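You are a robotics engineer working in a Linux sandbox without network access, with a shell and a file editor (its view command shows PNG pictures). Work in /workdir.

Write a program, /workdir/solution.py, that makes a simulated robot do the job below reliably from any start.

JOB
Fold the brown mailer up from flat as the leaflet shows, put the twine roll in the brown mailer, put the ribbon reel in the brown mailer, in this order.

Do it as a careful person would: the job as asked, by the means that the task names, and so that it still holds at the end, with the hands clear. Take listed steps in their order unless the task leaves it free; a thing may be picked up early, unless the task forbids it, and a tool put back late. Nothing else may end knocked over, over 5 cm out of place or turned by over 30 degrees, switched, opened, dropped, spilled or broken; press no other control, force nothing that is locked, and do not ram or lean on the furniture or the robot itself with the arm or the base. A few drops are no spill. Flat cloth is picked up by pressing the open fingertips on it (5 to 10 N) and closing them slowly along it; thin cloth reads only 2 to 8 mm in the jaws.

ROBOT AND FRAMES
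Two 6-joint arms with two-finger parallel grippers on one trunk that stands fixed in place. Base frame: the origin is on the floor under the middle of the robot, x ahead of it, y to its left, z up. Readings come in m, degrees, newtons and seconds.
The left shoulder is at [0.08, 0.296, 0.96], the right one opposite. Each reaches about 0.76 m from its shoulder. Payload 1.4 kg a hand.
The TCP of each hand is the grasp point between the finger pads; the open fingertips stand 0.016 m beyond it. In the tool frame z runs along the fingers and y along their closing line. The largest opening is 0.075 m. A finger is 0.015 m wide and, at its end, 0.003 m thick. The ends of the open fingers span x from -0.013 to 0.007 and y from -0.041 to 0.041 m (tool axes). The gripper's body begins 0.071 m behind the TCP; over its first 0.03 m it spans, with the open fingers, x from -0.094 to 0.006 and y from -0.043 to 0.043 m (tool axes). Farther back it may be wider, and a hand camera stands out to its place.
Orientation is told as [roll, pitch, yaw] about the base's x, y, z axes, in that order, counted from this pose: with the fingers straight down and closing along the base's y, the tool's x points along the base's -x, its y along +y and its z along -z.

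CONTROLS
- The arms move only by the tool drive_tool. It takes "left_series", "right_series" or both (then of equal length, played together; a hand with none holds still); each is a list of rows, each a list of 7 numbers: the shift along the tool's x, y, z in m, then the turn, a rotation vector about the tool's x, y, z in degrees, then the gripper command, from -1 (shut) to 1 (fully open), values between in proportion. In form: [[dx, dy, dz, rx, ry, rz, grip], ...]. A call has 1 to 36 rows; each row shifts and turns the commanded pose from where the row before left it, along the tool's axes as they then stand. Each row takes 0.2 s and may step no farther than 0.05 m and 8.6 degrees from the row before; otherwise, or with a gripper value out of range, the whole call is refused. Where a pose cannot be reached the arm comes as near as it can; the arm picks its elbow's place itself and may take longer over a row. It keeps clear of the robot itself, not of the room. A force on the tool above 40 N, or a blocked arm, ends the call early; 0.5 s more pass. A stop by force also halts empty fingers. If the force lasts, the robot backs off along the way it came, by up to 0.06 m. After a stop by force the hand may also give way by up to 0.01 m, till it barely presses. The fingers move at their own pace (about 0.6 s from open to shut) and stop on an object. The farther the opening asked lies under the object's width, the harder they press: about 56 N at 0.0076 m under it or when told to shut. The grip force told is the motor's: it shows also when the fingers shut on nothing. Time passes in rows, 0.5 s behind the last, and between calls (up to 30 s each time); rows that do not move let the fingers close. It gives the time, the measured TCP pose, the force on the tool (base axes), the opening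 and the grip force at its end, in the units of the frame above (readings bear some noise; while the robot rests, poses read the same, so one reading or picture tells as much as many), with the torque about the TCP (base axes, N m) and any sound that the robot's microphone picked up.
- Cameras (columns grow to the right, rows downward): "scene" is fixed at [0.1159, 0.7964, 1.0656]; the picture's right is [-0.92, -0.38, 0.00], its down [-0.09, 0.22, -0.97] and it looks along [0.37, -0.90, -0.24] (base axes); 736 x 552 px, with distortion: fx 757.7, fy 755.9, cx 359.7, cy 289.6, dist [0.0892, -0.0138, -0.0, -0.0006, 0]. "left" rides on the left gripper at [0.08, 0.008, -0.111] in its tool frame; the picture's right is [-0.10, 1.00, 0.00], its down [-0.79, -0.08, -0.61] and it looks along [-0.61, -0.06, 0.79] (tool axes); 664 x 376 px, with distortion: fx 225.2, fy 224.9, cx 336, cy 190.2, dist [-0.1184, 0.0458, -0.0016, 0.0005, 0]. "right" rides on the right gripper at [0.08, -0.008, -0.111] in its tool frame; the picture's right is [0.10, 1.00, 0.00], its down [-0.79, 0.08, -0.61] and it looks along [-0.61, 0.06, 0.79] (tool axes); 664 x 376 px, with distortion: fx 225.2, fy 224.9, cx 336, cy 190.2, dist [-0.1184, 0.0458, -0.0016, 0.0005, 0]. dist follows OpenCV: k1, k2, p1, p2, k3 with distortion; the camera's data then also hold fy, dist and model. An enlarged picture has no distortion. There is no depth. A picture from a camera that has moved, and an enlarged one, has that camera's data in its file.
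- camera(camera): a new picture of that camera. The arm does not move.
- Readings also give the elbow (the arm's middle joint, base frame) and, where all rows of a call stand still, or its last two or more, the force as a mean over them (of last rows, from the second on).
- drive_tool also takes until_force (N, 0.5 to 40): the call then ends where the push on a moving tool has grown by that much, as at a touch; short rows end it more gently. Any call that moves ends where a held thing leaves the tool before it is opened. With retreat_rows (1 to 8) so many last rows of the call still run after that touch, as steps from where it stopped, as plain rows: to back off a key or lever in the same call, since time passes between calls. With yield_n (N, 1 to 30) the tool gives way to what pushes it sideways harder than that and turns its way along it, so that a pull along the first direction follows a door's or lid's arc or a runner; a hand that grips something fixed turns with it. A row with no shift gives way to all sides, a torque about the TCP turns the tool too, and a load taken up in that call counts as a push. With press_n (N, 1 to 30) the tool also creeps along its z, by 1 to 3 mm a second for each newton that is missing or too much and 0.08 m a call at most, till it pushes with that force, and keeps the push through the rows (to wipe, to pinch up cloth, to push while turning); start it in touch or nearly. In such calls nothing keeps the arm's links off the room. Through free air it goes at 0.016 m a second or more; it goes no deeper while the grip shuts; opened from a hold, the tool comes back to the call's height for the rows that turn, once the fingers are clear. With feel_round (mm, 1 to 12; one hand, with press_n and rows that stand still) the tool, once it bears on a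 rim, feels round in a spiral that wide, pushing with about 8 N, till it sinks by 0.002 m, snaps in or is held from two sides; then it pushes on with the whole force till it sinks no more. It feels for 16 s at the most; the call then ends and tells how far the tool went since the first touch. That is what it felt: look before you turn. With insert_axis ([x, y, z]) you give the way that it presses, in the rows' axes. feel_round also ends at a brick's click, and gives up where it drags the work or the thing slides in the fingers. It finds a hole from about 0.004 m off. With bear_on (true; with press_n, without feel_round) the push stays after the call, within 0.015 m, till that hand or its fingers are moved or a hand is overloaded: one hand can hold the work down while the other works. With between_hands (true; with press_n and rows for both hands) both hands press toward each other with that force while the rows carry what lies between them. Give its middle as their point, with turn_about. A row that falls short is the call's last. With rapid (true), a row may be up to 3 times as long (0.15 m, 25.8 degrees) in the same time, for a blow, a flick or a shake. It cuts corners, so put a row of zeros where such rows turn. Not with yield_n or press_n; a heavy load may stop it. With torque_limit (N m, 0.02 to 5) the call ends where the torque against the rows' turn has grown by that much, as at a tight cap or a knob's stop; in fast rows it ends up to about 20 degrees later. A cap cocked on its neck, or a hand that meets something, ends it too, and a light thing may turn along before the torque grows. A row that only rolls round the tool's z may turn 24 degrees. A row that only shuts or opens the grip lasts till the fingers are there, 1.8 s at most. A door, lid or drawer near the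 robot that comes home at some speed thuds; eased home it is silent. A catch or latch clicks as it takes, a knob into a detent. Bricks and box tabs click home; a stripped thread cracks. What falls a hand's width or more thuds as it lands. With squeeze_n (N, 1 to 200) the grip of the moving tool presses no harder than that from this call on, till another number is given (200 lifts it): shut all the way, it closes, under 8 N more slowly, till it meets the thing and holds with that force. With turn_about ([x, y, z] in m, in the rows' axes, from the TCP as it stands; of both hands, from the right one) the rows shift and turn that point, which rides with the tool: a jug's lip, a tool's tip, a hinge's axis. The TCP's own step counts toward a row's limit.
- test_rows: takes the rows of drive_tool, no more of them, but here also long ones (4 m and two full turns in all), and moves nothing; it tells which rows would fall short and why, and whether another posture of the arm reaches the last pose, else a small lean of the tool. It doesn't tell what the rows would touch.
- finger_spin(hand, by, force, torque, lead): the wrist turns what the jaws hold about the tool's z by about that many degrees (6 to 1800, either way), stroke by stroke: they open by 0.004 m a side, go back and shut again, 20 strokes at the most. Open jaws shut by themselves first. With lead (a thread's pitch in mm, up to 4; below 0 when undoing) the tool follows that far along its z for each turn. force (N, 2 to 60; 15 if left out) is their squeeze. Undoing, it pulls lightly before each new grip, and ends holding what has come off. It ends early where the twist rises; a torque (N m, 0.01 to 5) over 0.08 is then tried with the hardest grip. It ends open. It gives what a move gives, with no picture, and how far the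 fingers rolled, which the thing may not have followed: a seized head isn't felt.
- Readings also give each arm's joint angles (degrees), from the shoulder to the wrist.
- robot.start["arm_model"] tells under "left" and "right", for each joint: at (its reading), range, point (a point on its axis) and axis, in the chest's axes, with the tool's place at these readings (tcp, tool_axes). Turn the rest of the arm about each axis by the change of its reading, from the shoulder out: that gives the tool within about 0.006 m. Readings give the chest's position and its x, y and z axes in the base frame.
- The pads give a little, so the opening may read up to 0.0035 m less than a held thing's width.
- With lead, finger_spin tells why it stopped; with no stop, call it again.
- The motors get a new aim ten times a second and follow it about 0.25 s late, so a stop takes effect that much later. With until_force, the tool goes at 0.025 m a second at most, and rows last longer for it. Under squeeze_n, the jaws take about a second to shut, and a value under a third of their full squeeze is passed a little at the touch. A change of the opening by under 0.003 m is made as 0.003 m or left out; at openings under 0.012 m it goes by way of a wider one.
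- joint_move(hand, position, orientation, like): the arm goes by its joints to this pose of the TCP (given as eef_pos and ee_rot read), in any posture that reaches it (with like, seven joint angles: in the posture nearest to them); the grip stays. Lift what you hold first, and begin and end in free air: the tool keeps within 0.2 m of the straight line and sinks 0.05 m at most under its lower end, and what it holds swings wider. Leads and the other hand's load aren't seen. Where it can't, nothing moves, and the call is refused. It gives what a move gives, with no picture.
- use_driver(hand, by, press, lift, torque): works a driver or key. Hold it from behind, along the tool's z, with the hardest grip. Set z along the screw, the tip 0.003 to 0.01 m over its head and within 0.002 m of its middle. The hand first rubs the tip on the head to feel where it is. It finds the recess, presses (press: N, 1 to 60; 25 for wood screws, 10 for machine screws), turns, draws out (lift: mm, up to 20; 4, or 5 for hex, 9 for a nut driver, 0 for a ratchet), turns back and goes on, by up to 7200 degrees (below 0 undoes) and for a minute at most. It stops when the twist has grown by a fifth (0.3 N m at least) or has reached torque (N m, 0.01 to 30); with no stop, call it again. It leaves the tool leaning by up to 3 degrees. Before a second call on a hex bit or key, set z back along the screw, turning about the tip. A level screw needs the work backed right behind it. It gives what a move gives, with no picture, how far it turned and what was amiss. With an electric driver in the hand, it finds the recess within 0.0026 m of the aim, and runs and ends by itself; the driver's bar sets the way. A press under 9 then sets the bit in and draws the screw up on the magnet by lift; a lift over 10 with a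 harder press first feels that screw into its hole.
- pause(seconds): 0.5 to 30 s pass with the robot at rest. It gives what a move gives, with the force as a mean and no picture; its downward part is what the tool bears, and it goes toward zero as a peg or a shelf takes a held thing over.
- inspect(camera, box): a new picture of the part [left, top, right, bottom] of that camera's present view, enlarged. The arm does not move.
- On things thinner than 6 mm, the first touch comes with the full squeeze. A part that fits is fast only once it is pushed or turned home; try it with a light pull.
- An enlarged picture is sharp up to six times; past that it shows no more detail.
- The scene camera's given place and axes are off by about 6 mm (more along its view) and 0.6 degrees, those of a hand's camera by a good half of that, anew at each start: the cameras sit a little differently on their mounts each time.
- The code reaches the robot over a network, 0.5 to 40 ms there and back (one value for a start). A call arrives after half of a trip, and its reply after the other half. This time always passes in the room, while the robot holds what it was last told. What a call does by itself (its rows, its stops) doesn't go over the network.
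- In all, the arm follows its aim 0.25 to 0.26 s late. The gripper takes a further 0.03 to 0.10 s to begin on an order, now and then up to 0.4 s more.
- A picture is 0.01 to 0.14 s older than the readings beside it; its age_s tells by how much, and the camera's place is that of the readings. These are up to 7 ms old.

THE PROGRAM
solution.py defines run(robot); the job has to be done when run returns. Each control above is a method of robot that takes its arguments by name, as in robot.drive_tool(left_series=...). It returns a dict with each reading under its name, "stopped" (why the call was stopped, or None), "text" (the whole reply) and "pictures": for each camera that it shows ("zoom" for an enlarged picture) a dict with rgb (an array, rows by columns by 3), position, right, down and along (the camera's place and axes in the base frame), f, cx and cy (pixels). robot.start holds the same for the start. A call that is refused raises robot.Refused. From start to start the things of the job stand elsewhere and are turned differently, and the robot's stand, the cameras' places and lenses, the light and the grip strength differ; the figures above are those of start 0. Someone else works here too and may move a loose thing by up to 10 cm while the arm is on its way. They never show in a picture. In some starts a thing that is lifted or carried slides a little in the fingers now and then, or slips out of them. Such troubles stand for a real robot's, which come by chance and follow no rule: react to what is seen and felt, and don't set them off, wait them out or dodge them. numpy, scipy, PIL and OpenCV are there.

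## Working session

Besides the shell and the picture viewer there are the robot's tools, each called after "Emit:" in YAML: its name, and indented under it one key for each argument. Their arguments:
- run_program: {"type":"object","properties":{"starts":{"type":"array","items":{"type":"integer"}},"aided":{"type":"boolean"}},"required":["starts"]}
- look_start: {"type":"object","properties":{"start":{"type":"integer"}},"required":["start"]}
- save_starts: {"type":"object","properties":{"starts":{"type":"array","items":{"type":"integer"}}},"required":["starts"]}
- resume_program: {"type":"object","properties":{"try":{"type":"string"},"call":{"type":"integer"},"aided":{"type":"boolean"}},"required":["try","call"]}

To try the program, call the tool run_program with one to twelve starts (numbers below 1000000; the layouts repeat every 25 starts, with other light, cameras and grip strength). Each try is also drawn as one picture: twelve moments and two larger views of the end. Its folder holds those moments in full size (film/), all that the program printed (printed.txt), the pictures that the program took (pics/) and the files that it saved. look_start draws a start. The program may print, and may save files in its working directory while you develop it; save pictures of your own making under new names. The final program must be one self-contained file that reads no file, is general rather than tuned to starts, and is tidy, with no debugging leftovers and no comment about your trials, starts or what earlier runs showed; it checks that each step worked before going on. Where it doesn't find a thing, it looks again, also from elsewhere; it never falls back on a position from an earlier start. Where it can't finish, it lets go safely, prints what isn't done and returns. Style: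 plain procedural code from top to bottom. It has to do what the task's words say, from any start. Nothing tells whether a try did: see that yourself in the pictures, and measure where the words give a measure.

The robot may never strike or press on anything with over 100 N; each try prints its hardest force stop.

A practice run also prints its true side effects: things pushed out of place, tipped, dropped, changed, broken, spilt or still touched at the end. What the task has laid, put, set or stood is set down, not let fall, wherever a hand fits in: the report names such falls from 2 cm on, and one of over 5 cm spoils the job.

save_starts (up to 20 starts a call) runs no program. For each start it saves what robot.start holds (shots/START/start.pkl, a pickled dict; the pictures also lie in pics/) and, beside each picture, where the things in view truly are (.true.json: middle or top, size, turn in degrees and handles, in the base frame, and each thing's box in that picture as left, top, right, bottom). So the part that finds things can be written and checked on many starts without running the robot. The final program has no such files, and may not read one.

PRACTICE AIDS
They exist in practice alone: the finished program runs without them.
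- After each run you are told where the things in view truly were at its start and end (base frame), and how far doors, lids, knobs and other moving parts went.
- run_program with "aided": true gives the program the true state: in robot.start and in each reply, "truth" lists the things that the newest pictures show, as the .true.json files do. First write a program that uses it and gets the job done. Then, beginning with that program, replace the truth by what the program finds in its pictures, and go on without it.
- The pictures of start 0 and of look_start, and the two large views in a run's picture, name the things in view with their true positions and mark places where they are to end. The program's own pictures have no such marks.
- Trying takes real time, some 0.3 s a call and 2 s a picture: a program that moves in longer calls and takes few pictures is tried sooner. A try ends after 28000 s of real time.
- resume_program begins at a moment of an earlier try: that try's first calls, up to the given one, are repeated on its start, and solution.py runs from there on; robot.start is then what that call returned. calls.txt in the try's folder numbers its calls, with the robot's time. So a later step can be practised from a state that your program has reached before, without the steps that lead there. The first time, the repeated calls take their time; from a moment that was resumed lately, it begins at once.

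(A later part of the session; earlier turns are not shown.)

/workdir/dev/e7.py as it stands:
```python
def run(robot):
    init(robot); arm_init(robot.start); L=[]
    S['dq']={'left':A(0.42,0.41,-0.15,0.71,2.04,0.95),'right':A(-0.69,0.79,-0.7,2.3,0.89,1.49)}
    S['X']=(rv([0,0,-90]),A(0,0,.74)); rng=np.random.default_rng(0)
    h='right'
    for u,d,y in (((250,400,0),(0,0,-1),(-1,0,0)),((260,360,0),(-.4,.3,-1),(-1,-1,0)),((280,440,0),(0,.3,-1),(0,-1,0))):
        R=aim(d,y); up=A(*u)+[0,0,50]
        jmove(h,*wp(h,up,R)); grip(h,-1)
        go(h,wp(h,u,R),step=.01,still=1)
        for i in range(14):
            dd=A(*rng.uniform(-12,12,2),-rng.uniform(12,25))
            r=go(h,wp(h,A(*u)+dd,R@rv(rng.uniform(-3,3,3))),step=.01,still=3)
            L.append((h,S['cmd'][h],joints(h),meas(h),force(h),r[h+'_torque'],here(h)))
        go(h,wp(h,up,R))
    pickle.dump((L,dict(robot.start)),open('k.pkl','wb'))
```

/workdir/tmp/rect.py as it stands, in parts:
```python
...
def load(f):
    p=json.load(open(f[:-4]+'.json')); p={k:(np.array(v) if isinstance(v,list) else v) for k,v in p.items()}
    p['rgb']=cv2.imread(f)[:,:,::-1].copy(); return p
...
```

```bash
cd /workdir && cat src/d_fold.py src/x_dbg.py; cat tmp/e7.py
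```

```text
# ---------------------------------------------------------------- working on the mailer

FLAPS = {'base': (0, 0, 0, 0), 'front': (0, -51.5, 0, 52.5), 'back': (0, 51.5, 180, 53), 'tuck': (0, 204.5, 180, 45.2),
         'right inner': (148.2, 0, 90, 51), 'left inner': (-148.2, 0, -90, 51),
         'right outer': (88.2, 0, 90, 53), 'left outer': (-88.2, 0, -90, 53)}


def frame(flap, X=None):
    """Axes on the table under a flap's crease: x along the crease, y away from the flap."""
    R, t = X or S['X']
    u, v, turn, _ = FLAPS[flap]
    return R @ rot(z=turn), t + R @ A(u, v, 0) / 1000


def tool_pose(F, place, R, tip):
    R = F[0] @ R
    return F[1] + (F[0] @ A(*place) - R @ A(*tip)) / 1000, R


def aim(h, F, place, R, tip=(-4, 0, 16), opening=None, push=None):
    """The waypoint that brings a point of the hand to a place in the frame F (both in mm)."""
    p, R = tool_pose(F, place, R, tip)
    if inverse(h, p, R)[1] < 0: print('  !! reach', h, np.round(inverse(h, p, R)[0]))  # DEV
    force = None if push is None else F[0] @ A(*push)
    return (*command(h, p, R, force, p + R @ A(*tip) / 1000), opening)


def tip_place(h, F, tip=(-4, 0, 16)):
    p, R = true_pose(h)
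    return F[0].T @ ((p - F[1]) * 1000 + R @ A(*tip))


def toe(lean):
    """The lowest point along the fingertip's width."""
    return np.interp(lean, (-6, 6), (-10, 1))


def approach(h, waypoint, height=0.88):
    """Through free air to a waypoint, keeping the TCP above a height until right over it."""
    p, R, opening = waypoint
    p0, R0 = S['cmd'][h]
    over = A(*p[:2], max(height, p[2]))
    if p0[2] < height - 0.002:
        go(h, (A(*p0[:2], height), R0, None), step=0.045)
    go(h, *swing(h, over, R, opening), step=0.04)
    if h in S['unsure']:
        jump(h, over, R)
    return go(h, waypoint, step=0.04)


def margin(h, F, poses):
    return min(inverse(h, *tool_pose(F, place, R, (-4, 0, 16)))[1] for place, R in poses)


def crack(h, flap, along, lean, flip, press=20, squeeze=15):
    """Start a crease: one finger pins the card behind it while the other squeezes the flap's edge up."""
    F, inside = frame(flap), 75 - FLAPS[flap][3] - 6

    def point(z, tilt, opening, **more):
        return aim(h, F, (along, inside + 1.5, z), stance(0, tilt, lean, flip),
                   (toe(lean), (1 - 2 * flip) * (opening / 2 + 1.5), 16), **more)

    go(h, point(45, 3.5, 75)[:2] + (75,), point(12, 3.5, 75), still=1)
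    go(h, point(3, 3.5, 75, push=(0, 0, -3)), step=0.004)
    go(h, point(3, 3.5, 75, push=(0, 0, -press)), step=0.012, still=1)
    rep('press', h, F, (toe(lean), (1 - 2 * flip) * 39, 16))  # DEV
    set_grip(h, 0, squeeze_n=squeeze, still=1)
    w = width(h)
    if w > 45:
        go(h, *[point(3, -t, w - 0.1 * t, push=(0, 0, -press)) for t in np.linspace(-3.5, 29, 8)[1:]], step=0.05)
        rep(f'top {w:.1f} {width(h):.1f}', h, F, (toe(lean), (1 - 2 * flip) * w / 2, 16))  # DEV
        go(h, point(3, -29, w - 3, push=(0, 0, -6))[:2] + (75,), still=1)
    go(h, point(40, -10, 75)[:2] + (75,), point(80, 0, 75))
    rep('cracked')  # DEV
    return w > 45


def pinch(h, flap, along, lean, flip):
    """Close the fingers on a flap that stands ajar, which brings it upright. Gives the tips' height on it."""
    F, length, angle = frame(flap), FLAPS[flap][3], S['folds'][flap]
    depth = min(26, length * sin(angle) - 1.5)
    z, edge = 1.5 + length * sin(angle) - depth, -length * cos(angle)
    face = edge + depth * cos(angle) / sin(angle)
    R, tip, gap = stance(0, 0, lean, flip), (toe(lean), 0, 16), min(abs(face - edge) + 26, 75)

    def point(y, z, opening, **more):
        return aim(h, F, (along, y, z), R, tip, opening, **more)

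    middle, height = (edge + face) / 2, length + 1.5 - depth
    go(h, point(middle, 80, gap), point(middle, z + 10, gap), still=1)
    go(h, point(middle, z, gap, push=(0, 0, -2 * (z < 5))), step=0.005, still=1)
    rep('around', h, F, tip)  # DEV
    for opening in np.arange(gap - 10, 11.9, -5):
        a = max(min(angle, 180 - angle), np.degrees(np.arctan2(depth + 3, opening)))
        y = middle if a <= angle or angle > 90 else opening / 2 - length * cos(a)
        step = point(y, 1.5 + length * sin(a) - depth, opening, push=(0, 0, -2 * (angle < 60)))
        go(h, step, step=0.008, squeeze_n=30)
        if S.get('loud'): rep(f'   {width(h):.1f}', h, F, tip)  # DEV
    go(h, *[step[:2] + (0,)] * 2, point(0, height, 0, push=(0, 0, -1.5)), step=0.008, still=1)
    rep(f'scooped {width(h):.1f}', h, F, tip)  # DEV
    set_grip(h, 0, squeeze_n=200, still=1)
    rep(f'pinched {width(h):.1f}', h, F, tip)  # DEV
    return height if 1 < width(h) < 5 else None


def between(X, goal, share):
    turn = wrap(yaw_of(goal) - yaw_of(X))
    return flat_pose(*(X[1] + share * (goal[1] - X[1]))[:2], yaw_of(X) + share * turn)


def held_wall(h, grasp, X, angle, height, **more):
    """The waypoint that holds the pinched front wall at an angle."""
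    along, lean, flip = grasp
    place = along, -height * cos(angle), 1.5 + (height - 1.5) * sin(angle)
    return aim(h, frame('front', X), place, stance(0, 90 - angle, lean, flip), (toe(lean), 0, 16), **more)


def drag(h, grasp, height, goal):
    way = [held_wall(h, grasp, between(S['X'], goal, share), 90, height, push=(0, 0, -1.5))
           for share in np.linspace(0, 1, 9)[1:]]
    done = go(h, *way, step=0.012, turn=4, still=2)
    S['X'] = goal
    rep(f'dragged {width(h):.1f}', h, frame('front'))  # DEV
    return done


def let_go(h, grasp, height, rest):
    """Open the fingers while following the front wall back to where it rests."""
    along, lean, flip = grasp
    F, R, tip = frame('front'), stance(0, 0, lean, flip), (toe(lean), 0, 16)
    y, z = -(height + 52) / 2 * cos(rest), max(12, height * sin(rest))
    go(h, aim(h, F, (along, y, z), R, tip, 50), step=0.012, still=1)
    go(h, aim(h, F, (along, y, 85), R, tip))
    rep('let go')  # DEV


def hold(h, F, place, R, press=20):
    """Pin the mailer's floor with the closed fingertips. It stays pinned until unhold."""
    x, y = place
    approach(h, aim(h, F, A(x, y, 3) - R[:, 2] * 75 / -R[2, 2], R, opening=0))
    go(h, aim(h, F, (x, y, 12), R), step=0.02, still=1)
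    go(h, aim(h, F, (x, y, 3), R, push=(0, 0, -3)), step=0.004)
    go(h, aim(h, F, (x, y, 3), R, push=(0, 0, -press)), step=0.012, still=1)
    rep('hold', h, F)  # DEV
    S['held'] = h, F, place, R


def unhold():
    h, F, (x, y), R = S['held']
    go(h, aim(h, F, (x, y, 3), R), aim(h, F, (x, y, 10), R), step=0.012)
    go(h, aim(h, F, A(x, y, 3) - R[:, 2] * 75 / -R[2, 2], R))


def wall_arc(h, F, along, R, angles, force=1.):
    """Waypoints of a fingertip that pushes a wall up from outside."""
    way = []
    for a in angles:
        normal = A(0, sin(a), cos(a))
        place = A(along, -40 * cos(a), 1.5 + 40 * sin(a)) - 3 * normal
        way.append(aim(h, F, place, R, push=normal * force * (0.033 * a + 0.8)))
    return way


def overfold(h, flap, along, R, start):
    """Bend a wall well past upright, hold it there and let it come back slowly."""
    F = frame(flap)
    for a in np.arange(start, 131, 20):  # DEV
        go(h, *wall_arc(h, F, along, R, [a]), step=0.008); rep(f'  arc {a}', h, F)  # DEV
    go(h, *wall_arc(h, F, along, R, [140]), *wall_arc(h, F, along, R, [142], 1.5), step=0.008)
    rep('over', h, F)  # DEV
    wait(30)
    rep('held', h, F)  # DEV
    way = [w for a in range(135, 60, -10) for w in wall_arc(h, F, along, R, [a], max(0, (a - 90) / 60))]
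    go(h, *way, step=0.008)
    go(h, aim(h, F, (along, -60, 60), R))
    rep('back', h, F)  # DEV


def natural(h, F, place, tilt, lean=0., az=0.):
    """Of the two ways round, the tool's axes that are easier to reach."""
    return max((stance(az, tilt, lean, flip) for flip in (False, True)), key=lambda R: margin(h, F, [(place, R)]))


def raise_front(h):
    F = frame('front')
    along = 22 * np.sign(-F[0][0, 0])
    hold(OTHER[h], F, (along, 65), natural(OTHER[h], F, (along, 65, 3), -35))
    R, a = natural(h, F, (along, -30, 20), 48), S['folds']['front']
    approach(h, aim(h, F, (along, -80, 50), R, opening=0))
    go(h, aim(h, F, (along, -62, 8 + a / 4), R), *wall_arc(h, F, along, R, [a - 10], 0), step=0.015)
    overfold(h, 'front', along, R, a)
    unhold()


def raise_back(h):
    F = frame('back')
    hold(OTHER[h], F, (0, 54), natural(OTHER[h], F, (0, 54, 3), -32))
    R = natural(h, F, (0, -150, 20), 55)
    approach(h, aim(h, F, (0, -225, 40), R, opening=0))
    go(h, aim(h, F, (0, -215, 10), R), still=1)
    go(h, aim(h, F, (0, -212, 2.5), R, push=(0, 0, -0.5)), step=0.004)
    for y, z in ((-188, 4), (-172, 22), (-150, 65), (-110, 120), (-60, 100), (-25, 55)):
        go(h, aim(h, F, (0, y, z), R), step=0.01); rep(f'  plough {y},{z}', h, F)
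    overfold(h, 'back', 0, R, 70)
    unhold()


def choose_grasp(hands, goal):
    """The hand, its grasp on the front wall and the farthest share of the way to the goal that it can drag."""
    best = -99, None
    for share in (1, 0.75, 0.5, 0.25):
        for h in hands:
            for along in (-55, -28, 28, 55):
                for lean in (0, 15):
                    for flip in (False, True):
                        R = stance(0, 0, lean, flip)
                        m = min(margin(h, frame('front', between(S['X'], goal, k)), [((along, -25, 85), R)])
                                for k in (0, share / 2, share))
                        best = max(best, (min(m, 20) - lean / 5 - abs(along) / 20, (h, (along, lean, flip), share)),
                                   key=lambda option: option[0])
        if best[0] > 0:
            break
    return best[1]


def upright():
    """Axes under the floor's middle: x toward the lid, y toward the mailer's left."""
    return S['X'][0] @ rot(z=90), S['X'][1]


def pin_floor(h, away=35):
    s = SIDE[h]
    hold(h, upright(), (-5, -s * away), stance(90 * s, -8 * s, 25))


def fold_ear(h, end):
    """Push an ear round with a fingertip from the side. end is 1 for the back ear, -1 for the front one."""
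    F, s = upright(), SIDE[h]
    R = stance(0, 55 * s, 35) if end > 0 else stance(0, 48 * s, 12)

    def point(a, force=0., r=36, z=14):
        push = force * (0.3 + a / 110) * A(-end * cos(a), s * sin(a), 0)
        return aim(h, F, (end * (54 - r * sin(a)), -s * (85 + r * cos(a)), z), R, push=push)

    start = A(end * 90, -s * 120, 16)
    approach(h, aim(h, F, start + A(0, -s * 50, 40), R, opening=0))
    go(h, aim(h, F, start, R), step=0.015)
    rep('  start', h, F)  # DEV
    for a in (0, 30, 60, 90, 120, 140, 155):
        go(h, point(a, 1), step=0.008)
        rep(f'  ear {a}', h, F)  # DEV
    wait(10)
    rep('  held', h, F)  # DEV
    go(h, *[point(a) for a in (130, 105, 80, 60)], step=0.008)
    go(h, aim(h, F, (end * 20, -s * 165, 55), R))
    rep('ear done', h, F)  # DEV


def straighten_back(h):
    """Push the back wall upright again from behind."""
    F, s = upright(), SIDE[h]
    R = stance(0, 55 * s, 4)
    approach(h, aim(h, F, (100, -s * 165, 70), R, opening=0))
    go(h, aim(h, F, (100, -s * 120, 35), R), aim(h, F, (90, -s * 72, 32), R), step=0.015)
    go(h, aim(h, F, (58, -s * 72, 32), R, push=(-2.5, 0, 0)), step=0.006, still=1)
    rep('  upright', h, F)  # DEV
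    go(h, aim(h, F, (80, -s * 72, 32), R), step=0.005)
    go(h, aim(h, F, (95, -s * 165, 70), R))
    rep('straight', h, F)  # DEV


def curl(h):
    """Pinch a side flap's inner wall and bend it past upright, so that it keeps a good part of the fold."""
    flap, along, lean, flip = h + ' inner', -12 * SIDE[h], 22, h == 'left'
    height = pinch(h, flap, along, lean, flip)
    if height is None:
        return False
    F = frame(flap)

    def point(a, down, opening=None):
        place = along, 6.9 * (1 - cos(a / 2)) - height * cos(a), 1.5 + 6.9 * sin(a / 2) + height * sin(a)
        return aim(h, F, place, stance(0, 90 - a, lean, flip), (toe(lean), 0, 16), opening, (0, 0, -down))

    for a in (90,105,118):
        go(h, point(a, 1.5), turn=5); rep('  curled', h, F)  # DEV
    wait(20); rep('  waited', h, F)
    go(h, point(105, 1.5), point(90, 1), turn=5)
    R, tip = stance(0, 0, lean, flip), (toe(lean), 0, 16)
    go(h, aim(h, F, (along, -22, height), R, tip, 55), step=0.012, still=1)
    go(h, aim(h, F, (along, -22, 85), R, tip))
    rep('curl done')  # DEV
    return True


def roll_side(h):
    """Push a curled side flap up by its inner wall, turn that over the ears and squeeze it home."""
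    F, flip = frame(h + ' outer'), h == 'left'

    def point(outer, inner, tilt, lean, opening, push, r=32):
        spot = A(0, 0, 1.5) - 3 * A(0, sin(inner), cos(inner))
        for length, a in ((53.1, outer), (6.9, (outer + inner) / 2), (r, inner)):
            spot += length * A(0, -cos(a), sin(a))
        tip = toe(lean), (1 - 2 * flip) * (opening / 2 + 1.5), 16
        return aim(h, F, spot, stance(0, tilt, lean, flip), tip, opening, (0, *push))

    rest = S['folds'][h + ' top'] + S['folds'][h + ' inner']
    approach(h, aim(h, F, (0, -125, 45), stance(0, 50, 15, flip), opening=0))
    go(h, aim(h, F, (0, -105, 22), stance(0, 50, 15, flip)))
    for args in ((0, rest, 50, 15, 0, (0, 0)), (20, rest + 28, 50, 18, 0, (0.7, 0.3)), (42, rest + 55, 50, 22, 0, (1, 0)),
                 (60, 128, 52, 25, 0, (1, -0.3)), (62, 130, 55, 25, 48, (1, -0.3)),
                 (78, 152, 52, 26, 48, (1.2, -0.8)), (85, 178, 35, 26, 48, (1.2, -2)), (87, 200, 18, 26, 43, (1.2, -3)),
                 (88, 220, 5, 26, 35, (1.2, -3.5)), (89, 240, 0, 26, 26, (1.2, -3.5)), (90, 255, 0, 26, 18, (1.2, -3))):
        go(h, point(*args), step=0.006, turn=4, still=1)
        rep(f'  {args[:2]} w{width(h):.0f}', h, F, (1, (1 - 2 * flip) * width(h) / 2, 16))
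    look('scene'); look(h)
    R = stance(0, 0, 26, flip)
    go(h, aim(h, F, (0, 3.5, 22), R, (1, 0, 16), 0, (0, 1, -1)), still=4, squeeze_n=200); rep(f'  squeezed {width(h):.1f}', h, F)
    go(h, aim(h, F, (0, 3.5, 24), R, (1, 0, 16), 30), still=2); rep(f'  open', h, F)
    go(h, aim(h, F, (0, 3.5, 90), R, (1, 0, 16), 30), step=0.015); rep(f'  up', h, F)

import pickle, os, time
np.set_printoptions(precision=2,suppress=True,linewidth=170)
def bright(pic,k=1):
    im=pic['rgb'].astype(float); g=np.log(0.45)/np.log(max(im.mean(),10)/255); im=(255*(im/255)**min(g,1)).astype(np.uint8)
    return cv2.resize(im[:,:,::-1],None,fx=k,fy=k)
def draw(pic,X=None,ang={},k=1,edges=True):
    im=bright(pic,k)
    if 'robot' in pic:
        cs,_=cv2.findContours(cv2.resize(pic['robot'],None,fx=k,fy=k).astype(np.uint8),cv2.RETR_LIST,cv2.CHAIN_APPROX_NONE); cv2.drawContours(im,cs,-1,(0,200,0),1)
    if X is None: return im
    T=panels(X,ang)
    for n,p in BLANK.items():
        R,t=T[n]
        for l in p['loops']:
            l=(l[:,None]+(np.roll(l,-1,0)-l)[:,None]*np.arange(6)[None,:,None]/6).reshape(-1,3)
            P=l@R.T+t; ok=in_view(pic,P,-30); q=np.round(((project(pic,P)+.5)*k-.5)*8).astype(np.int32)
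            for i in range(len(q)):
                if ok[i] and ok[i-1]: cv2.line(im,tuple(map(int,q[i])),tuple(map(int,q[i-1])),(255,255,0),1,cv2.LINE_AA,3)
    if edges:
        for e in find_edges(pic,T,3)[1]: cv2.circle(im,(int((e[0]+.5)*k),int((e[1]+.5)*k)),1,(0,0,255),-1)
    return im
def mont(ims,cols=3,w=640,labels=None,path='/workdir/tmp/m1.png'):
    ims=[cv2.resize(i,(w,int(i.shape[0]*w/i.shape[1])),interpolation=cv2.INTER_AREA) for i in ims]; h=max(i.shape[0] for i in ims)
    out=np.zeros((h*((len(ims)+cols-1)//cols),w*cols,3),np.uint8)
    for k,i in enumerate(ims):
        if labels: cv2.putText(i,str(labels[k]),(4,16),0,.55,(0,255,255),2)
        out[k//cols*h:k//cols*h+i.shape[0],k%cols*w:k%cols*w+w]=i
    cv2.imwrite(path,out)
class Fake:
    def __init__(s,start): s.start=start
def shot(s):
    import json,glob
    st=pickle.load(open(f'/workdir/shots/{s}/start.pkl','rb')); setup(Fake(st)); T={}
    for f in glob.glob(f'/workdir/shots/{s}/pics/*.true.json'):
        for t in json.load(open(f))['things']: T[t['name']]=t
    return st,T
SH={'front':'F','back':'B','lid':'lid','tuck':'tuck'}
TN={'front':'front wall','back':'back wall','lid':'lid','tuck':'tuck flap'}
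for _h in HANDS:
    for _a,_b,_c in (('front ear','front ear','fe'),('back ear','back ear','be'),('wing','lid wing','w'),('outer','outer wall','o'),('top','wall top','t'),('inner','inner wall','i')):
        TN[_h+' '+_a]=_h+' '+_b; SH[_h+' '+_a]=_h[0]+_c
def truth():
    T={t['name']:t for t in (S['last'].get('truth') or [])}
    if S.get('truth'): T={t['name']:t for t in S['truth']}; S['last']['truth']=S['truth']; S['truth']=None
    return T
def tfolds():
    T=truth(); return {k:T['brown mailer '+n]['now'] for k,n in TN.items() if 'brown mailer '+n in T}
def tX():
    m=truth().get('brown mailer')
    if not m: return None
    R,t=flat_pose(*m['centre'][:2],m['yaw'])
    if 'gauge' not in S: Q=S['X'][0]@R.T; S['gauge']=(Q,S['X'][1]-Q@t)
    Q,d=S['gauge']; return Q@R,Q@t+d
def rep(tag,h=None,F=None,tip=(-4,0,16)):
    f=tfolds(); P=S.setdefault('shown',{}); s=' '.join(f'{SH[k]}{v:.0f}' for k,v in f.items() if abs(v-P.get(k,0))>1.4); P.update({k:v for k,v in f.items() if abs(v-P.get(k,0))>1.4}); e=ms=''
    if h: F=F or S['X']; e=f" {h[0]}:{np.round(tip_place(h,F,tip)).astype(int).tolist()} f{np.round(F[0].T@S['last'][h+'_ft_force']).astype(int).tolist()}".replace(', ',',')
    X=tX()
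    if X:
        m=truth()['brown mailer']; d=np.round(S['X'][0].T@(X[1]-S['X'][1])*1000+[0,0,(m['centre'][2]-.7415)*1000]).astype(int); dy=wrap(yaw_of(X)-yaw_of(S['X']))
        if np.abs(d).max()>1 or abs(dy)>1.2 or m['tilt']: ms=f"M{d.tolist()} y{dy:.0f} t{m['tilt']}".replace(', ',',')
    if ms==S.get('ms'): ms=''
    else: S['ms']=ms
    snd=[l[:80] for l in S['last']['text'].split('\n') if 'sound' in l or 'heard' in l]
    print(tag,'|',s,'|',ms,e,*snd)
def keep(pic):
    S['n']=S.get('n',0)+1
    pickle.dump((dict({k:v for k,v in pic.items() if k not in ('red','yellow','light','warm','card','robot')}),tX(),tfolds(),{k:S[k] for k in ('arm','offset','mount','cast','X','folds')}),open(f"v{S['n']:03d}.pkl",'wb'))
def cheat(cam):
    pic=look(cam); S['folds'].update(tfolds()); X=tX()
    F=fit([pic],X,S['folds'],{k:2 for k,v in S['folds'].items() if v>3},(4,4,1,.3,.3,2),(6,4,3,3))
    S['X']=flat_pose(*F['X'][1][:2],yaw_of(F['X'])); keep(pic)
    print('  seen',cam,S['X'][1][:2]*1000,round(yaw_of(S['X']),1),'vs truth',(F['X'][1]-X[1])*1000,round(wrap(yaw_of(F['X'])-yaw_of(X)),1),F['hits'],round(F['share'],2))
class Count:
    def __init__(s,r,n=0): s.r=r; s.n=n; s.start=r.start; s.Refused=r.Refused
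    def __getattr__(s,k):
        def f(**kw):
            out=getattr(s.r,k)(**kw); s.n+=1; return out
        return f
def mark(name):
    print('== MARK',name,'call',S['robot'].n,'t',S['last']['time_s'])
    pickle.dump(({k:v for k,v in S.items() if k not in ('robot','truth')},S['robot'].n),open(f'{name}.pkl','wb'))
def restore(robot,run,name):
    import glob
    D,n=pickle.load(open(glob.glob(f'/workdir/runs/{run}*/{name}.pkl')[0],'rb')); S.update(D); S['robot']=Count(robot,n)

def run(robot):
    restore(robot,'039','ajar'); h='right'; S['loud']=1
    unhold()
    curl(h); cheat(h); hold('left', upright(), (-5, 50), stance(-90, 8, 32)); mark('curled')
    roll_side(h); cheat(h); cheat('scene'); mark('side')
```

```bash
cd /workdir && ls runs | tail -15; ls runs/039_start9 runs/039_start9/film; cat runs/039_start9/printed.txt | tail -60; ls tmp start0 start0/pics
```

```text
028_start9
029_start9
030_start9
031_start9
032_start3
032_start9
033_start9
034_start9
035_start9
036_start9
037_start9
038_start9
039_start9
040_start9
041_start9
runs/039_start9:
ajar.pkl
calls.txt
film
film.png
pics
printed.txt
side.pkl
solution.py
v017.pkl
v018.pkl
v019.pkl
v020.pkl
v021.pkl
v022.pkl

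runs/039_start9/film:
00_371s.png
01_391s.png
02_413s.png
03_462s.png
04_487s.png
05_493s.png
06_519s.png
07_546s.png
08_576s.png
09_591s.png
10_598s.png
11_598s.png
  seen right [417.91  -5.01] -89.4 vs truth [-2.77 -4.16 -1.09] 0.4 279 1.02
  upright | F74 B93 rfe103 rbe86 | M[-4,3,-1] y-0 t0  r:[63,-74,30] f[7,0,-2]
straight | F74 B77 lid-4 rbe86 | M[-4,3,-1] y-0 t0  r:[93,-166,69] f[-10,4,2]
hold | F74 B77 rbe86 | M[-3,4,-1] y-0 t0  l:[-11,56,3] f[-2,2,24]
  seen right [419.16  -5.89] -89.1 vs truth [-2.5  -4.01 -1.43] 0.7 218 0.99
press | F74 B77 rfe103 rbe86 | M[-4,3,-1] y-1 t0  r:[-33,17,-2] f[-2,4,20]
top 55.9 52.2 | F74 B77 rfe103 rbe86 rt7 ri29 | M[-4,3,-1] y-1 t0  r:[-27,12,0] f[-3,-2,20]
cracked | F74 B77 rfe103 rbe86 ri8 | M[-4,3,-1] y-1 t0 
  seen right [419.98  -7.14] -89.2 vs truth [-1.67 -5.26 -1.28] 0.6 219 0.97
press | F74 B77 rfe103 rbe86 ri8 | M[-5,2,-1] y-1 t0  r:[-32,17,-2] f[-1,4,20]
top 49.0 47.5 | F74 B77 rfe103 rbe86 ri42 | M[-5,2,-1] y-1 t0  r:[-26,8,1] f[-3,-7,21]
cracked | F74 B77 rfe103 rbe86 ri16 | M[-5,2,-1] y-1 t0 
  seen right [420.12  -7.24] -89.3 vs truth [-1.54 -5.37 -1.39] 0.5 220 0.98
== MARK ajar call 337 t 563.8
  plough -100,4 | F74 B77 rbe86 ri17 | M[-5,2,-1] y-1 t0  r:[4,-104,1] f[2,1,3]
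  plough -85,12 | F74 B77 rfe103 rbe86 ro3 rt4 ri23 | M[-5,2,-1] y-1 t0  r:[4,-91,7] f[0,-1,0]
  plough -60,20 | F74 B77 rfe103 rbe86 ro11 rt10 ri34 | M[-5,2,-1] y-1 t0  r:[5,-66,16] f[1,-2,-2]
  plough -36,24 | F74 B77 rfe103 rbe86 ro14 rt12 ri36 | M[-5,2,-1] y-1 t0  r:[8,-58,15] f[1,-9,-1]
  arc 50 | F74 B77 rfe103 rbe86 ro44 rt3 ri18 | M[-5,2,-1] y-1 t0  r:[12,-38,33] f[2,-5,3]
  arc 70 | F74 B77 rfe103 rbe86 ro61 ri17 | M[-5,2,-1] y-1 t0  r:[9,-24,39] f[2,-2,-3]
  arc 90 | F74 B77 rfe103 rbe88 ro84 ri17 | M[-5,2,-1] y-1 t0  r:[8,-7,42] f[-1,-1,-1]
  roll 55,55,0.3 | F74 B77 rfe103 rbe88 ro84 ri17 | M[-5,2,-1] y-1 t0  r:[2,-5,47] f[1,-1,-3]
  roll 47,55,20.2 | F74 B77 rfe104 rbe107 ro94 ri17 | M[-5,2,-1] y-1 t0  r:[1,-4,47] f[0,-3,0]
  roll 36,55,42.0 | F72 B74 rfe130 rbe135 ro99 rt7 ri18 | M[-5,3,-1] y0 t0  r:[3,-1,46] f[-1,-5,1]
  roll 35,40,42.0 | F69 B68 rfe150 rbe149 ro106 rt13 ri21 | M[-5,3,-1] y0 t0  r:[4,4,48] f[-3,-8,3]
  roll 34,20,42.1 | F65 B63 rfe141 rbe138 ro106 rt45 ri26 | M[-5,3,-1] y0 t0  r:[6,24,54] f[-4,-2,5]
  roll 33,0,42.1 | F64 B63 rfe140 rbe134 ro105 rt56 ri36 | M[-5,3,-1] y0 t0  r:[10,34,48] f[-3,-3,6]
  roll 24,0,39.8 | F64 B63 rfe141 rbe134 ro105 rt50 ri44 | M[-5,3,-1] y0 t0  r:[12,32,48] f[-3,0,12]
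  roll 22,0,38.2 | F64 B63 rfe141 rbe134 ro105 rt48 ri46 | M[-5,3,-1] y0 t0  r:[11,31,47] f[-4,-1,12]
  squeezed 0.0 | F64 B63 rfe140 rbe135 ro105 rt48 ri46 | M[-5,3,-1] y0 t0  r:[18,25,57] f[-5,-1,12]
  open | F64 B62 rfe127 rbe123 ro103 rt55 ri27 | M[-7,4,-1] y1 t0  r:[19,34,60] f[-5,0,13]
  up | F66 B62 rfe103 rbe88 ro78 rt32 ri31 | M[-7,4,-1] y1 t0  r:[2,3,87] f[3,2,-4]
  seen right [424.    -3.01] -88.0 vs truth [ 0.28 -3.08 -0.24] -0.2 183 0.95
  seen scene [424.69  -0.24] -87.8 vs truth [ 0.97 -0.3  -0.  ] -0.0 289 1.02
== MARK side call 368 t 598.1
start0:
pics

start0/pics:
000_left.json
000_left.png
000_right.json
000_right.png
000_scene.json
000_scene.png

tmp:
009_start10.pkl
009_start22.pkl
L.py
cd.py
col.py
col2.py
e1.py
e2.py
e3.py
e4.py
e5.py
e6.py
e7.py
e_cal.py
e_cal2.py
e_cal3.py
geo.py
lay.py
lay2.py
m1.png
m2.png
mont.py
rect.png
rect.py
sum.py
t1.py
t2.py
t3.py
t4.py
t5.py
t6.py
u1.py
u2.py
u3.py
u4.py
u5.py
v1.py
v2.py
zm.py
```

```bash
cd /workdir && python3 - <<'E'
import json,glob
for f in sorted(glob.glob('shots/9/pics/*scene*.true.json')):
    d=json.load(open(f))
    for k,v in d.items():
        if k!='things': print(k,v)
    for t in d['things']: print(t)
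E
```

```text
time_s 0.0
{'name': 'brown mailer', 'centre': [0.409, 0.026, 0.741], 'size': [0.176, 0.103, 0.003], 'yaw': -8.0, 'tilt': 0, 'foot_top_z': [0.74, 0.743], 'box': [328, 348, 510, 420]}
{'name': 'twine roll', 'centre': [0.496, 0.342, 0.759], 'size': [0.05, 0.05, 0.038], 'yaw': -33.0, 'tilt': 0, 'foot_top_z': [0.74, 0.778], 'box': [106, 430, 172, 493]}
{'name': 'brown mailer inside', 'top': [0.409, 0.03, 0.743], 'size': [0.132, 0.076], 'yaw': -8.0}
{'name': 'ribbon reel', 'centre': [0.649, -0.199, 0.75], 'size': [0.054, 0.054, 0.02], 'yaw': -120.0, 'tilt': 0, 'foot_top_z': [0.74, 0.76], 'box': [338, 280, 373, 303]}
{'name': 'brown mailer left back ear', 'centre': [0.313, 0.117, 0.741], 'handles': [[0.296, 0.116, 0.741]], 'moves': 'turns', 'axis': [0.14, 0.99, 0.0], 'pivot': [0.336, 0.116, 0.741], 'now': 0.0, 'shut_open': [90.0, 0.0], 'box': [421, 419, 487, 448]}
{'name': 'brown mailer left lid wing', 'centre': [0.335, 0.193, 0.741], 'handles': [[0.32, 0.206, 0.741]], 'moves': 'turns', 'axis': [0.14, 0.99, 0.0], 'pivot': [0.354, 0.188, 0.741], 'now': 0.0, 'shut_open': [90.0, 0.0], 'box': [346, 434, 423, 484]}
{'name': 'brown mailer left outer wall', 'centre': [0.295, 0.042, 0.741], 'moves': 'turns', 'axis': [0.14, 0.99, 0.0], 'pivot': [0.321, 0.039, 0.741], 'now': -0.0, 'shut_open': [90.0, 0.0], 'box': [453, 388, 556, 439]}
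{'name': 'brown mailer left wall top', 'centre': [0.265, 0.047, 0.741], 'moves': 'turns', 'axis': [0.14, 0.99, 0.0], 'pivot': [0.269, 0.046, 0.741], 'now': -0.0, 'shut_open': [90.0, 0.0], 'box': [501, 403, 558, 439]}
{'name': 'brown mailer left inner wall', 'centre': [0.237, 0.051, 0.741], 'handles': [[0.219, 0.053, 0.741]], 'moves': 'turns', 'axis': [0.14, 0.99, 0.0], 'pivot': [0.262, 0.047, 0.741], 'now': -0.0, 'shut_open': [90.0, 0.0], 'box': [507, 405, 573, 449]}
{'name': 'brown mailer back wall', 'centre': [0.42, 0.104, 0.741], 'moves': 'turns', 'axis': [0.99, -0.14, 0.0], 'pivot': [0.416, 0.077, 0.741], 'now': -0.0, 'shut_open': [90.0, 0.0], 'box': [296, 372, 452, 437]}
{'name': 'brown mailer lid', 'centre': [0.43, 0.179, 0.741], 'moves': 'turns', 'axis': [0.99, -0.14, 0.0], 'pivot': [0.423, 0.13, 0.741], 'now': -0.0, 'shut_open': [90.0, 0.0], 'box': [228, 388, 412, 475]}
{'name': 'brown mailer left front ear', 'centre': [0.292, -0.034, 0.741], 'handles': [[0.276, -0.028, 0.741]], 'moves': 'turns', 'axis': [0.14, 0.99, 0.0], 'pivot': [0.314, -0.04, 0.741], 'now': -0.0, 'shut_open': [90.0, 0.0], 'box': [509, 374, 562, 400]}
{'name': 'brown mailer tuck flap', 'centre': [0.441, 0.251, 0.741], 'handles': [[0.443, 0.266, 0.741]], 'moves': 'turns', 'axis': [0.99, -0.14, 0.0], 'pivot': [0.437, 0.229, 0.741], 'now': -0.0, 'shut_open': [90.0, 0.0], 'box': [202, 420, 336, 490]}
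{'name': 'brown mailer front wall', 'centre': [0.398, -0.051, 0.741], 'moves': 'turns', 'axis': [-0.99, 0.14, 0.0], 'pivot': [0.402, -0.025, 0.741], 'now': 0.0, 'shut_open': [90.0, 0.0], 'box': [390, 338, 532, 387]}
{'name': 'brown mailer right lid wing', 'centre': [0.526, 0.167, 0.741], 'handles': [[0.544, 0.175, 0.741]], 'moves': 'turns', 'axis': [-0.14, -0.99, 0.0], 'pivot': [0.506, 0.167, 0.741], 'now': 0.0, 'shut_open': [90.0, 0.0], 'box': [220, 385, 300, 417]}
{'name': 'brown mailer right back ear', 'centre': [0.526, 0.087, 0.741], 'handles': [[0.542, 0.081, 0.741]], 'moves': 'turns', 'axis': [-0.14, -0.99, 0.0], 'pivot': [0.504, 0.093, 0.741], 'now': 0.0, 'shut_open': [90.0, 0.0], 'box': [280, 363, 329, 386]}
```

View /workdir/runs/039_start9/film.png

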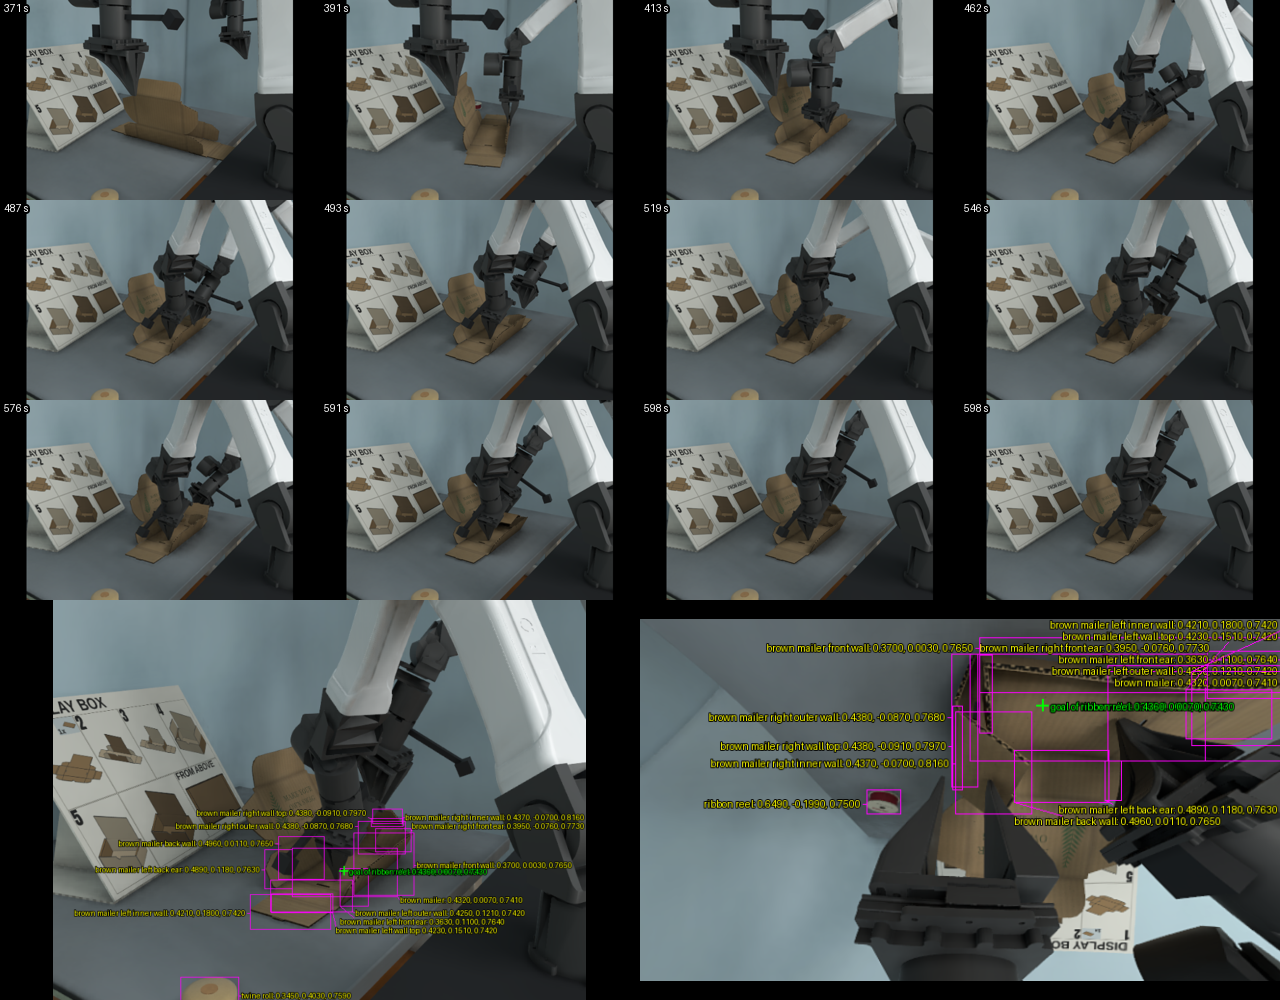

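```bash
cd /workdir && cat runs/040_start9/printed.txt; echo ------; cat runs/041_start9/printed.txt; echo -----; cat runs/038_start9/printed.txt; echo ----; cat runs/037_start9/printed.txt; cat tmp/e5.py tmp/e6.py
```

```text
around | F74 B77 rfe103 rbe86 ri16 | M[-5,2,-1] y-1 t0  r:[-17,-28,3] f[-2,-1,3]
CUT stopped in row 10 (right hand): the held thing left the tool; the commanded pose is now the measured one []
scooped 45.8 | ri18 |   r:[-15,-26,6] f[1,0,0]
pinched 2.2 | B72 rt2 ri83 | M[-2,25,0] y0 t1  r:[12,-6,34] f[-1,2,12]
  curled | ro6 rt10 ri104 | M[-2,14,0] y-3 t1  r:[-2,20,43] f[-5,-8,1]
curl done | ro1 rt1 ri61 | M[-5,17,-1] y-3 t0 
  seen right [434.71  -7.22] -91.6 vs truth [-1.94 -4.88 -1.46] 0.1 257 0.99
== MARK curled call 348 t 598.8
  (0, 62.4) w0 |  | M[-5,2,-1] y-0 t0  r:[-2,-78,28] f[1,0,-2]
  (20, 90.4) w0 |  | M[-28,3,-1] y-2 t0  r:[-1,-55,56] f[1,0,0]
  (42, 117.4) w0 |  |   r:[-3,-27,71] f[1,-1,-1]
  (60, 128) w0 |  |   r:[-3,-8,78] f[1,-1,0]
  (62, 130) w48 |  |   r:[-2,-4,81] f[-1,0,1]
  (78, 152) w48 |  |   r:[-5,19,73] f[1,0,0]
  (85, 178) w48 |  |   r:[-9,29,52] f[1,0,-2]
  (87, 200) w43 |  |   r:[-11,30,42] f[-1,0,0]
  (88, 220) w35 |  |   r:[-12,29,30] f[-6,-5,2]
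  (89, 240) w26 |  |   r:[-10,24,23] f[0,0,1]
  (90, 255) w18 |  |   r:[-9,20,20] f[0,0,1]
  squeezed 0.0 |  |   r:[1,9,21] f[1,1,1]
  open |  |   r:[1,4,22] f[0,1,-1]
  up |  |   r:[2,4,88] f[-2,-1,-5]
  seen right [439.31  16.63] -93.5 vs truth [ 0.94 -3.98 -0.47] 0.3 213 0.97
  seen scene [438.83  20.4 ] -93.3 vs truth [ 0.47 -0.21  0.15] 0.5 271 0.98
== MARK side call 374 t 630.7
------
around | F74 rfe103 rbe86 ri16 | M[-5,2,0] y-1 t0  r:[-17,-28,3] f[0,-1,5]
   60.1 |  | M[-4,2,0] y-1 t0  r:[-15,-27,3] f[-1,0,2]
   55.0 |  | M[-3,2,0] y-1 t0  r:[-15,-27,3] f[0,0,2]
   50.1 |  | M[-4,2,-1] y0 t0  r:[-15,-25,4] f[-2,-2,1]
   45.2 | ri18 | M[-7,0,0] y1 t0  r:[-12,-25,5] f[1,0,3]
   40.5 | ri20 | M[-9,-2,0] y2 t0  r:[-11,-26,7] f[2,1,2]
   34.6 | ri22 | M[-11,-5,0] y3 t0  r:[-10,-27,10] f[1,0,2]
   29.5 | ri17 | M[-11,-9,-1] y4 t0  r:[-13,-30,11] f[2,1,-2]
   24.9 | lid-3 | M[-11,-13,-1] y5 t0  r:[-13,-30,11] f[2,1,0]
   20.0 | ri20 | M[-12,-13,-1] y5 t0  r:[-15,-30,15] f[2,0,0]
   15.0 | ri18 | M[-14,-14,-1] y4 t0  r:[-18,-31,19] f[1,-2,-1]
scooped 0.0 | ri16 | M[-22,-13,0] y4 t0  r:[-19,-3,31] f[0,-1,-2]
pinched 0.0 |  |   r:[-19,-3,31] f[1,-1,-1]
  seen right [404.05  11.82] -85.0 vs truth [-3.11 -2.76 -1.92] -0.2 199 1.02
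hold | B75 | M[-2,3,-1] y0 t0  l:[-10,56,4] f[-2,2,24]
== MARK curled call 361 t 592.7
  (0, 15.2) w0 | rt-2 ri10 |   r:[-1,-94,8] f[-1,0,2]
  (20, 43.2) w0 | ri12 |   r:[-2,-82,39] f[2,-1,-1]
  (42, 70.2) w0 |  |   r:[-2,-58,68] f[2,0,0]
  (60, 128) w0 |  |   r:[-3,-10,76] f[2,-1,0]
  (62, 130) w48 |  | M[-2,3,-1] y-1 t0  r:[-1,-6,79] f[0,1,1]
  (78, 152) w48 |  |   r:[-4,17,71] f[1,0,-1]
  (85, 178) w48 |  |   r:[-10,28,50] f[0,1,-2]
  (87, 200) w43 |  |   r:[-12,29,38] f[0,0,0]
  (88, 220) w35 |  |   r:[-12,28,29] f[-1,-1,0]
  (89, 240) w26 |  |   r:[-11,23,20] f[-2,-2,1]
  (90, 255) w18 |  |   r:[-10,17,17] f[-1,0,1]
  squeezed 2.0 |  |   r:[-3,4,20] f[1,1,2]
  open | rfe91 |   r:[-1,0,19] f[-3,0,0]
  up |  |   r:[3,3,86] f[2,1,-2]
  seen right [407.84  11.65] -85.4 vs truth [ 0.68 -2.93 -0.24] 0.4 222 1.01
  seen scene [407.7  14.6] -85.1 vs truth [ 0.54  0.01 -0.06] 0.6 290 1.01
== MARK side call 385 t 623.9
-----
right (28, 0, False) 0.75
  seen right [416.95  36.71] 0.2 vs truth [-0.93 -0.55 -0.34] 0.0 91 0.9
around | F77 B78 |   r:[28,-9,30] f[-1,-1,0]
scooped 2.7 | F90 B75 | M[0,-2,0] y-0 t0  r:[28,-4,28] f[-14,-9,1]
pinched 2.5 | F90 B75 | M[1,-2,-1] y-0 t0  r:[30,-3,29] f[11,8,1]
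dragged 2.5 | F89 B71 | M[1,8,-1] y-0 t0  r:[28,4,28] f[0,2,2]
let go | F82 B71 tuck24 | M[1,8,-1] y-0 t0 
  seen right [424.72   9.55] -67.2 vs truth [-2.33 -1.41 -0.61] 0.6 107 0.95
right (-28, 0, True) 1
  seen right [425.06  12.26] -67.3 vs truth [-2.    1.3   0.62] 0.5 98 0.96
around | F82 B71 | M[2,1,-1] y-0 t0  r:[-29,-6,32] f[-1,1,0]
scooped 2.7 | F90 B71 | M[3,-4,-1] y-0 t0  r:[-29,-4,29] f[1,-4,2]
pinched 2.5 | F90 B71 | M[3,-4,-1] y-0 t0  r:[-29,-3,29] f[1,-3,2]
dragged 2.5 | F89 B70 | M[1,1,0] y1 t0  r:[-30,0,29] f[0,-2,2]
let go | F82 B70 tuck24 |  
  seen right [418.74   0.57] -89.1 vs truth [-1.94  1.42  0.32] 0.7 107 0.88
  seen scene [420.86  -1.48] -89.3 vs truth [ 0.18 -0.63  0.16] 0.5 381 1.0
== MARK turned call 255 t 423.4
hold | F82 B70 |   l:[-11,41,2] f[0,0,21]
== MARK pinned call 260 t 434.3
  start | F82 B70 |   r:[89,-121,17] f[-3,0,5]
  ear 0 | F82 B79 rbe21 |   r:[58,-124,13] f[3,-1,1]
  ear 30 | F82 B83 rbe42 |   r:[38,-118,13] f[2,-1,-2]
  ear 60 | F82 B83 rbe70 |   r:[24,-105,12] f[4,-1,-1]
  ear 90 | F82 B70 rbe87 |   r:[16,-86,11] f[0,0,-1]
  ear 120 | F82 B60 rbe113 |   r:[21,-69,14] f[-1,-2,1]
  ear 140 | F82 B51 rbe132 |   r:[29,-59,13] f[-3,-1,1]
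  ear 155 | F82 B44 rbe144 |   r:[35,-55,11] f[-4,-1,1]
  held | F81 B44 rbe144 |   r:[35,-55,12] f[-2,-2,-1]
ear done | F81 B60 rbe86 |   r:[19,-165,53] f[1,2,-5]
  start | F81 B60 |   r:[-88,-120,18] f[1,-1,0]
  ear 0 | F92 B60 rfe17 rbe86 |   r:[-55,-120,16] f[-4,0,3]
  ear 30 | F93 B60 rfe32 rbe86 |   r:[-40,-117,15] f[-3,-1,3]
  ear 60 | F86 B60 rfe63 rbe86 |   r:[-26,-105,14] f[-2,-2,1]
  ear 90 | F82 B60 rfe98 rbe86 |   r:[-20,-86,15] f[-5,-4,5]
  ear 120 | F78 B60 rfe136 rbe86 |   r:[-24,-66,16] f[2,-2,1]
  ear 140 | F77 B60 rfe162 rbe86 |   r:[-35,-56,12] f[1,-1,0]
  ear 155 | F74 B60 rfe172 rbe86 |   r:[-41,-52,12] f[0,-1,1]
  held | F74 B60 rfe172 rbe86 |   r:[-41,-52,13] f[2,0,-1]
ear done | F74 B60 rfe103 rbe86 |   r:[-24,-165,50] f[-3,2,-1]
  seen right [417.8   -4.93] -89.4 vs truth [-2.89 -4.09 -1.03] 0.4 275 1.01
  seen scene [421.37  -1.34] -89.1 vs truth [ 0.69 -0.5  -0.02] 0.7 293 1.0
== MARK ears call 290 t 492.5
----
around | F19 | M[-2,4,-1] y0 t0  l:[-31,-25,4] f[-2,1,3]
scooped 2.8 | F87 | M[-2,6,0] y0 t0  l:[-30,2,38] f[12,-6,1]
pinched 2.7 | F87 | M[-3,6,0] y0 t0  l:[-30,3,38] f[0,0,2]
dragged 2.7 | F87 | M[-3,7,0] y-1 t1  l:[-31,4,38] f[-4,2,2]
  !! reach left [45. 71. 24. 84. 90. 45.]
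let go | F45 | M[-2,18,0] y-1 t0 
CUT None ['left hand out of reach, approached as far as the arm can: row 1 (row 1: joint 4 at its end (1 is at the shoulder); short by 0.026 m and 0.0 degrees)']
48.7
  seen right [415.87  37.23] -0.2 vs truth [-2.03 -1.03 -0.75] 0.6 202 1.02
== MARK station call 139 t 186.3
hold | F45 | M[2,1,-1] y-1 t0  l:[-23,71,-1] f[0,1,20]
  arc 45.2 | F51 | M[2,1,-1] y-1 t0  r:[-23,-27,30] f[0,0,-3]
  arc 65.2 | F66 | M[2,1,-1] y-1 t0  r:[-23,-18,37] f[0,-1,-6]
  arc 85.2 | F81 | M[2,1,-1] y-1 t0  r:[-23,-7,39] f[1,-3,-1]
  arc 105.2 | F98 | M[2,1,-1] y-1 t0  r:[-22,5,39] f[-4,-6,2]
  arc 125.2 | F118 | M[2,1,-1] y-1 t0  r:[-24,17,32] f[-2,-5,4]
over | F136 lfe-2 rfe-2 | M[2,1,-1] y-1 t0  r:[-24,26,25] f[-3,-6,6]
held | F137 lfe-5 rfe-5 | M[2,1,-1] y-1 t0  r:[-24,27,24] f[-1,-6,6]
back | F82 | M[2,1,-1] y-1 t0  r:[-23,-59,57] f[1,1,-1]
  seen right [416.86  35.74] -0.6 vs truth [-1.04 -2.52 -0.69] 0.2 196 0.99
== MARK front call 163 t 250.2
  seen left [417.13  40.57] -0.5 vs truth [-0.78  2.3  -2.06] 0.2 173 1.0
press | F82 | M[1,-2,0] y-0 t0  l:[1,22,-1] f[1,2,19]
top 65.5 16.9 | F81 tuck13 | M[1,5,0] y-0 t0  l:[-1,35,-10] f[-8,3,13]
cracked | F81 tuck13 | M[1,2,0] y-0 t0 
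  seen left [417.08  44.77] -0.3 vs truth [-0.95  2.51 -2.08] 0.5 168 1.0
press | F81 tuck13 | M[1,-3,0] y-0 t0  l:[1,22,-1] f[0,3,18]
top 63.4 50.5 | F81 tuck53 | M[1,-3,0] y-0 t0  l:[1,20,-2] f[5,-4,15]
cracked | F81 tuck24 | M[1,-7,0] y1 t0 
  seen left [416.78  40.  ] -0.2 vs truth [-1.1   2.73 -2.03] -0.4 169 1.01
== MARK tuck call 192 t 292.8
hold | F78 tuck24 | M[1,-3,-1] y0 t0  r:[5,60,-3] f[2,1,19]
  plough -188,4 | F78 tuck24 | M[1,-3,-1] y0 t0  l:[2,-188,1] f[-2,-2,0]
  plough -172,22 | F78 B2 lid2 tuck28 | M[1,-3,-1] y0 t0  l:[0,-176,18] f[-5,-6,-3]
  plough -150,65 | F78 B11 lid9 tuck31 | M[1,-3,-1] y0 t0  l:[-1,-157,58] f[-5,-4,-3]
  plough -110,120 | F78 B32 lid13 tuck31 | M[1,-3,-1] y0 t0  l:[-1,-116,113] f[1,-3,0]
  plough -60,100 | F78 B20 lid62 tuck25 | M[1,-3,-1] y0 t0  l:[-2,-61,114] f[0,-3,5]
  plough -25,55 | F78 B40 lid60 tuck25 | M[1,-3,-1] y0 t0  l:[-5,-35,55] f[1,-4,4]
  arc 70 | F78 B63 lid34 tuck25 | M[1,-3,-1] y0 t0  l:[-5,-20,46] f[7,-4,5]
  arc 90 | F78 B87 lid34 tuck25 | M[1,-3,-1] y0 t0  l:[-6,0,52] f[-2,-4,4]
  arc 110 | F78 B100 lid27 tuck29 | M[1,-3,-1] y0 t0  l:[-5,13,52] f[-1,-6,4]
  arc 130 | F78 B113 lid4 tuck45 | M[1,-3,-1] y0 t0  l:[-5,24,48] f[0,-5,7]
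over | F78 B134 lid-25 tuck48 | M[1,-3,-1] y0 t0  l:[-4,36,34] f[2,-3,6]
held | F77 B134 lid-26 tuck47 | M[1,-3,-1] y0 t0  l:[-4,36,34] f[-1,-2,6]
back | F77 B78 tuck24 | M[1,-3,-1] y0 t0  l:[2,-60,55] f[2,1,-2]
  seen scene [417.78  37.35] 0.2 vs truth [-0.09  0.09  0.43] 0.0 290 0.91
== MARK back call 223 t 370.9

def hover(h,flap,along,lean,flip,z=85):
    approach(h,aim(h,frame(flap),(along,-20,z),stance(0,0,lean,flip),opening=75),0.85); cheat(h)
def run(robot):
    restore(robot,'033','cracked')
    h='left'; g=(-30,0,False)
    z=pinch(h,'front',*g)
    drag(h,g,z,flat_pose(.42,0.02,0)); let_go(h,g,z,42); retire(h)
    # twine out of the way
    p=A(.493,.335,.757)
    approach(h,(*command(h,p+A(0,0,.08),DOWN),75)); go(h,(*command(h,p,DOWN),75),step=.015); set_grip(h,0,squeeze_n=15,still=4); print(width(h))
    q=A(.34,.40,.758); go(h,(*command(h,p+A(0,0,.05),DOWN),None),(*command(h,q+A(0,0,.05),DOWN),None),(*command(h,q,DOWN),None),step=.015); set_grip(h,75,still=2); retire(h)
    hover('right','front',-22,0,False)
    mark('station')
    raise_front('right'); cheat('right'); retire('right'); mark('front')
    F=frame('tuck'); flip=margin(h,F,[((0,0,0),stance(0,0,0,True))])>margin(h,F,[((0,0,0),stance(0,0,0,False))])
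    for i in range(2):
        hover(h,'tuck',0,0,flip); crack(h,'tuck',0,0,flip)
    hover(h,'tuck',0,0,flip); mark('tuck')
    raise_back('left'); retire('left'); retire('right'); cheat('scene'); mark('back')

def hover(h,flap,along,lean,flip,z=85):
    approach(h,aim(h,frame(flap),(along,-20,z),stance(0,0,lean,flip),opening=75),0.85); cheat(h)
def run(robot):
    restore(robot,'037','back')
    goal=flat_pose(.42,0,-90); hands=['right']
    for i in range(3):
        h,g,share=choose_grasp(hands,goal); print(h,g,share)
        hover(h,'front',*g); z=pinch(h,'front',*g); drag(h,g,z,between(S['X'],goal,share)); let_go(h,g,z,80); cheat(h)
        if share==1: break
    retire(h); cheat('scene'); mark('turned')
    pin_floor('left'); mark('pinned')
    fold_ear('right',1); fold_ear('right',-1); cheat('right'); cheat('scene'); mark('ears')
```

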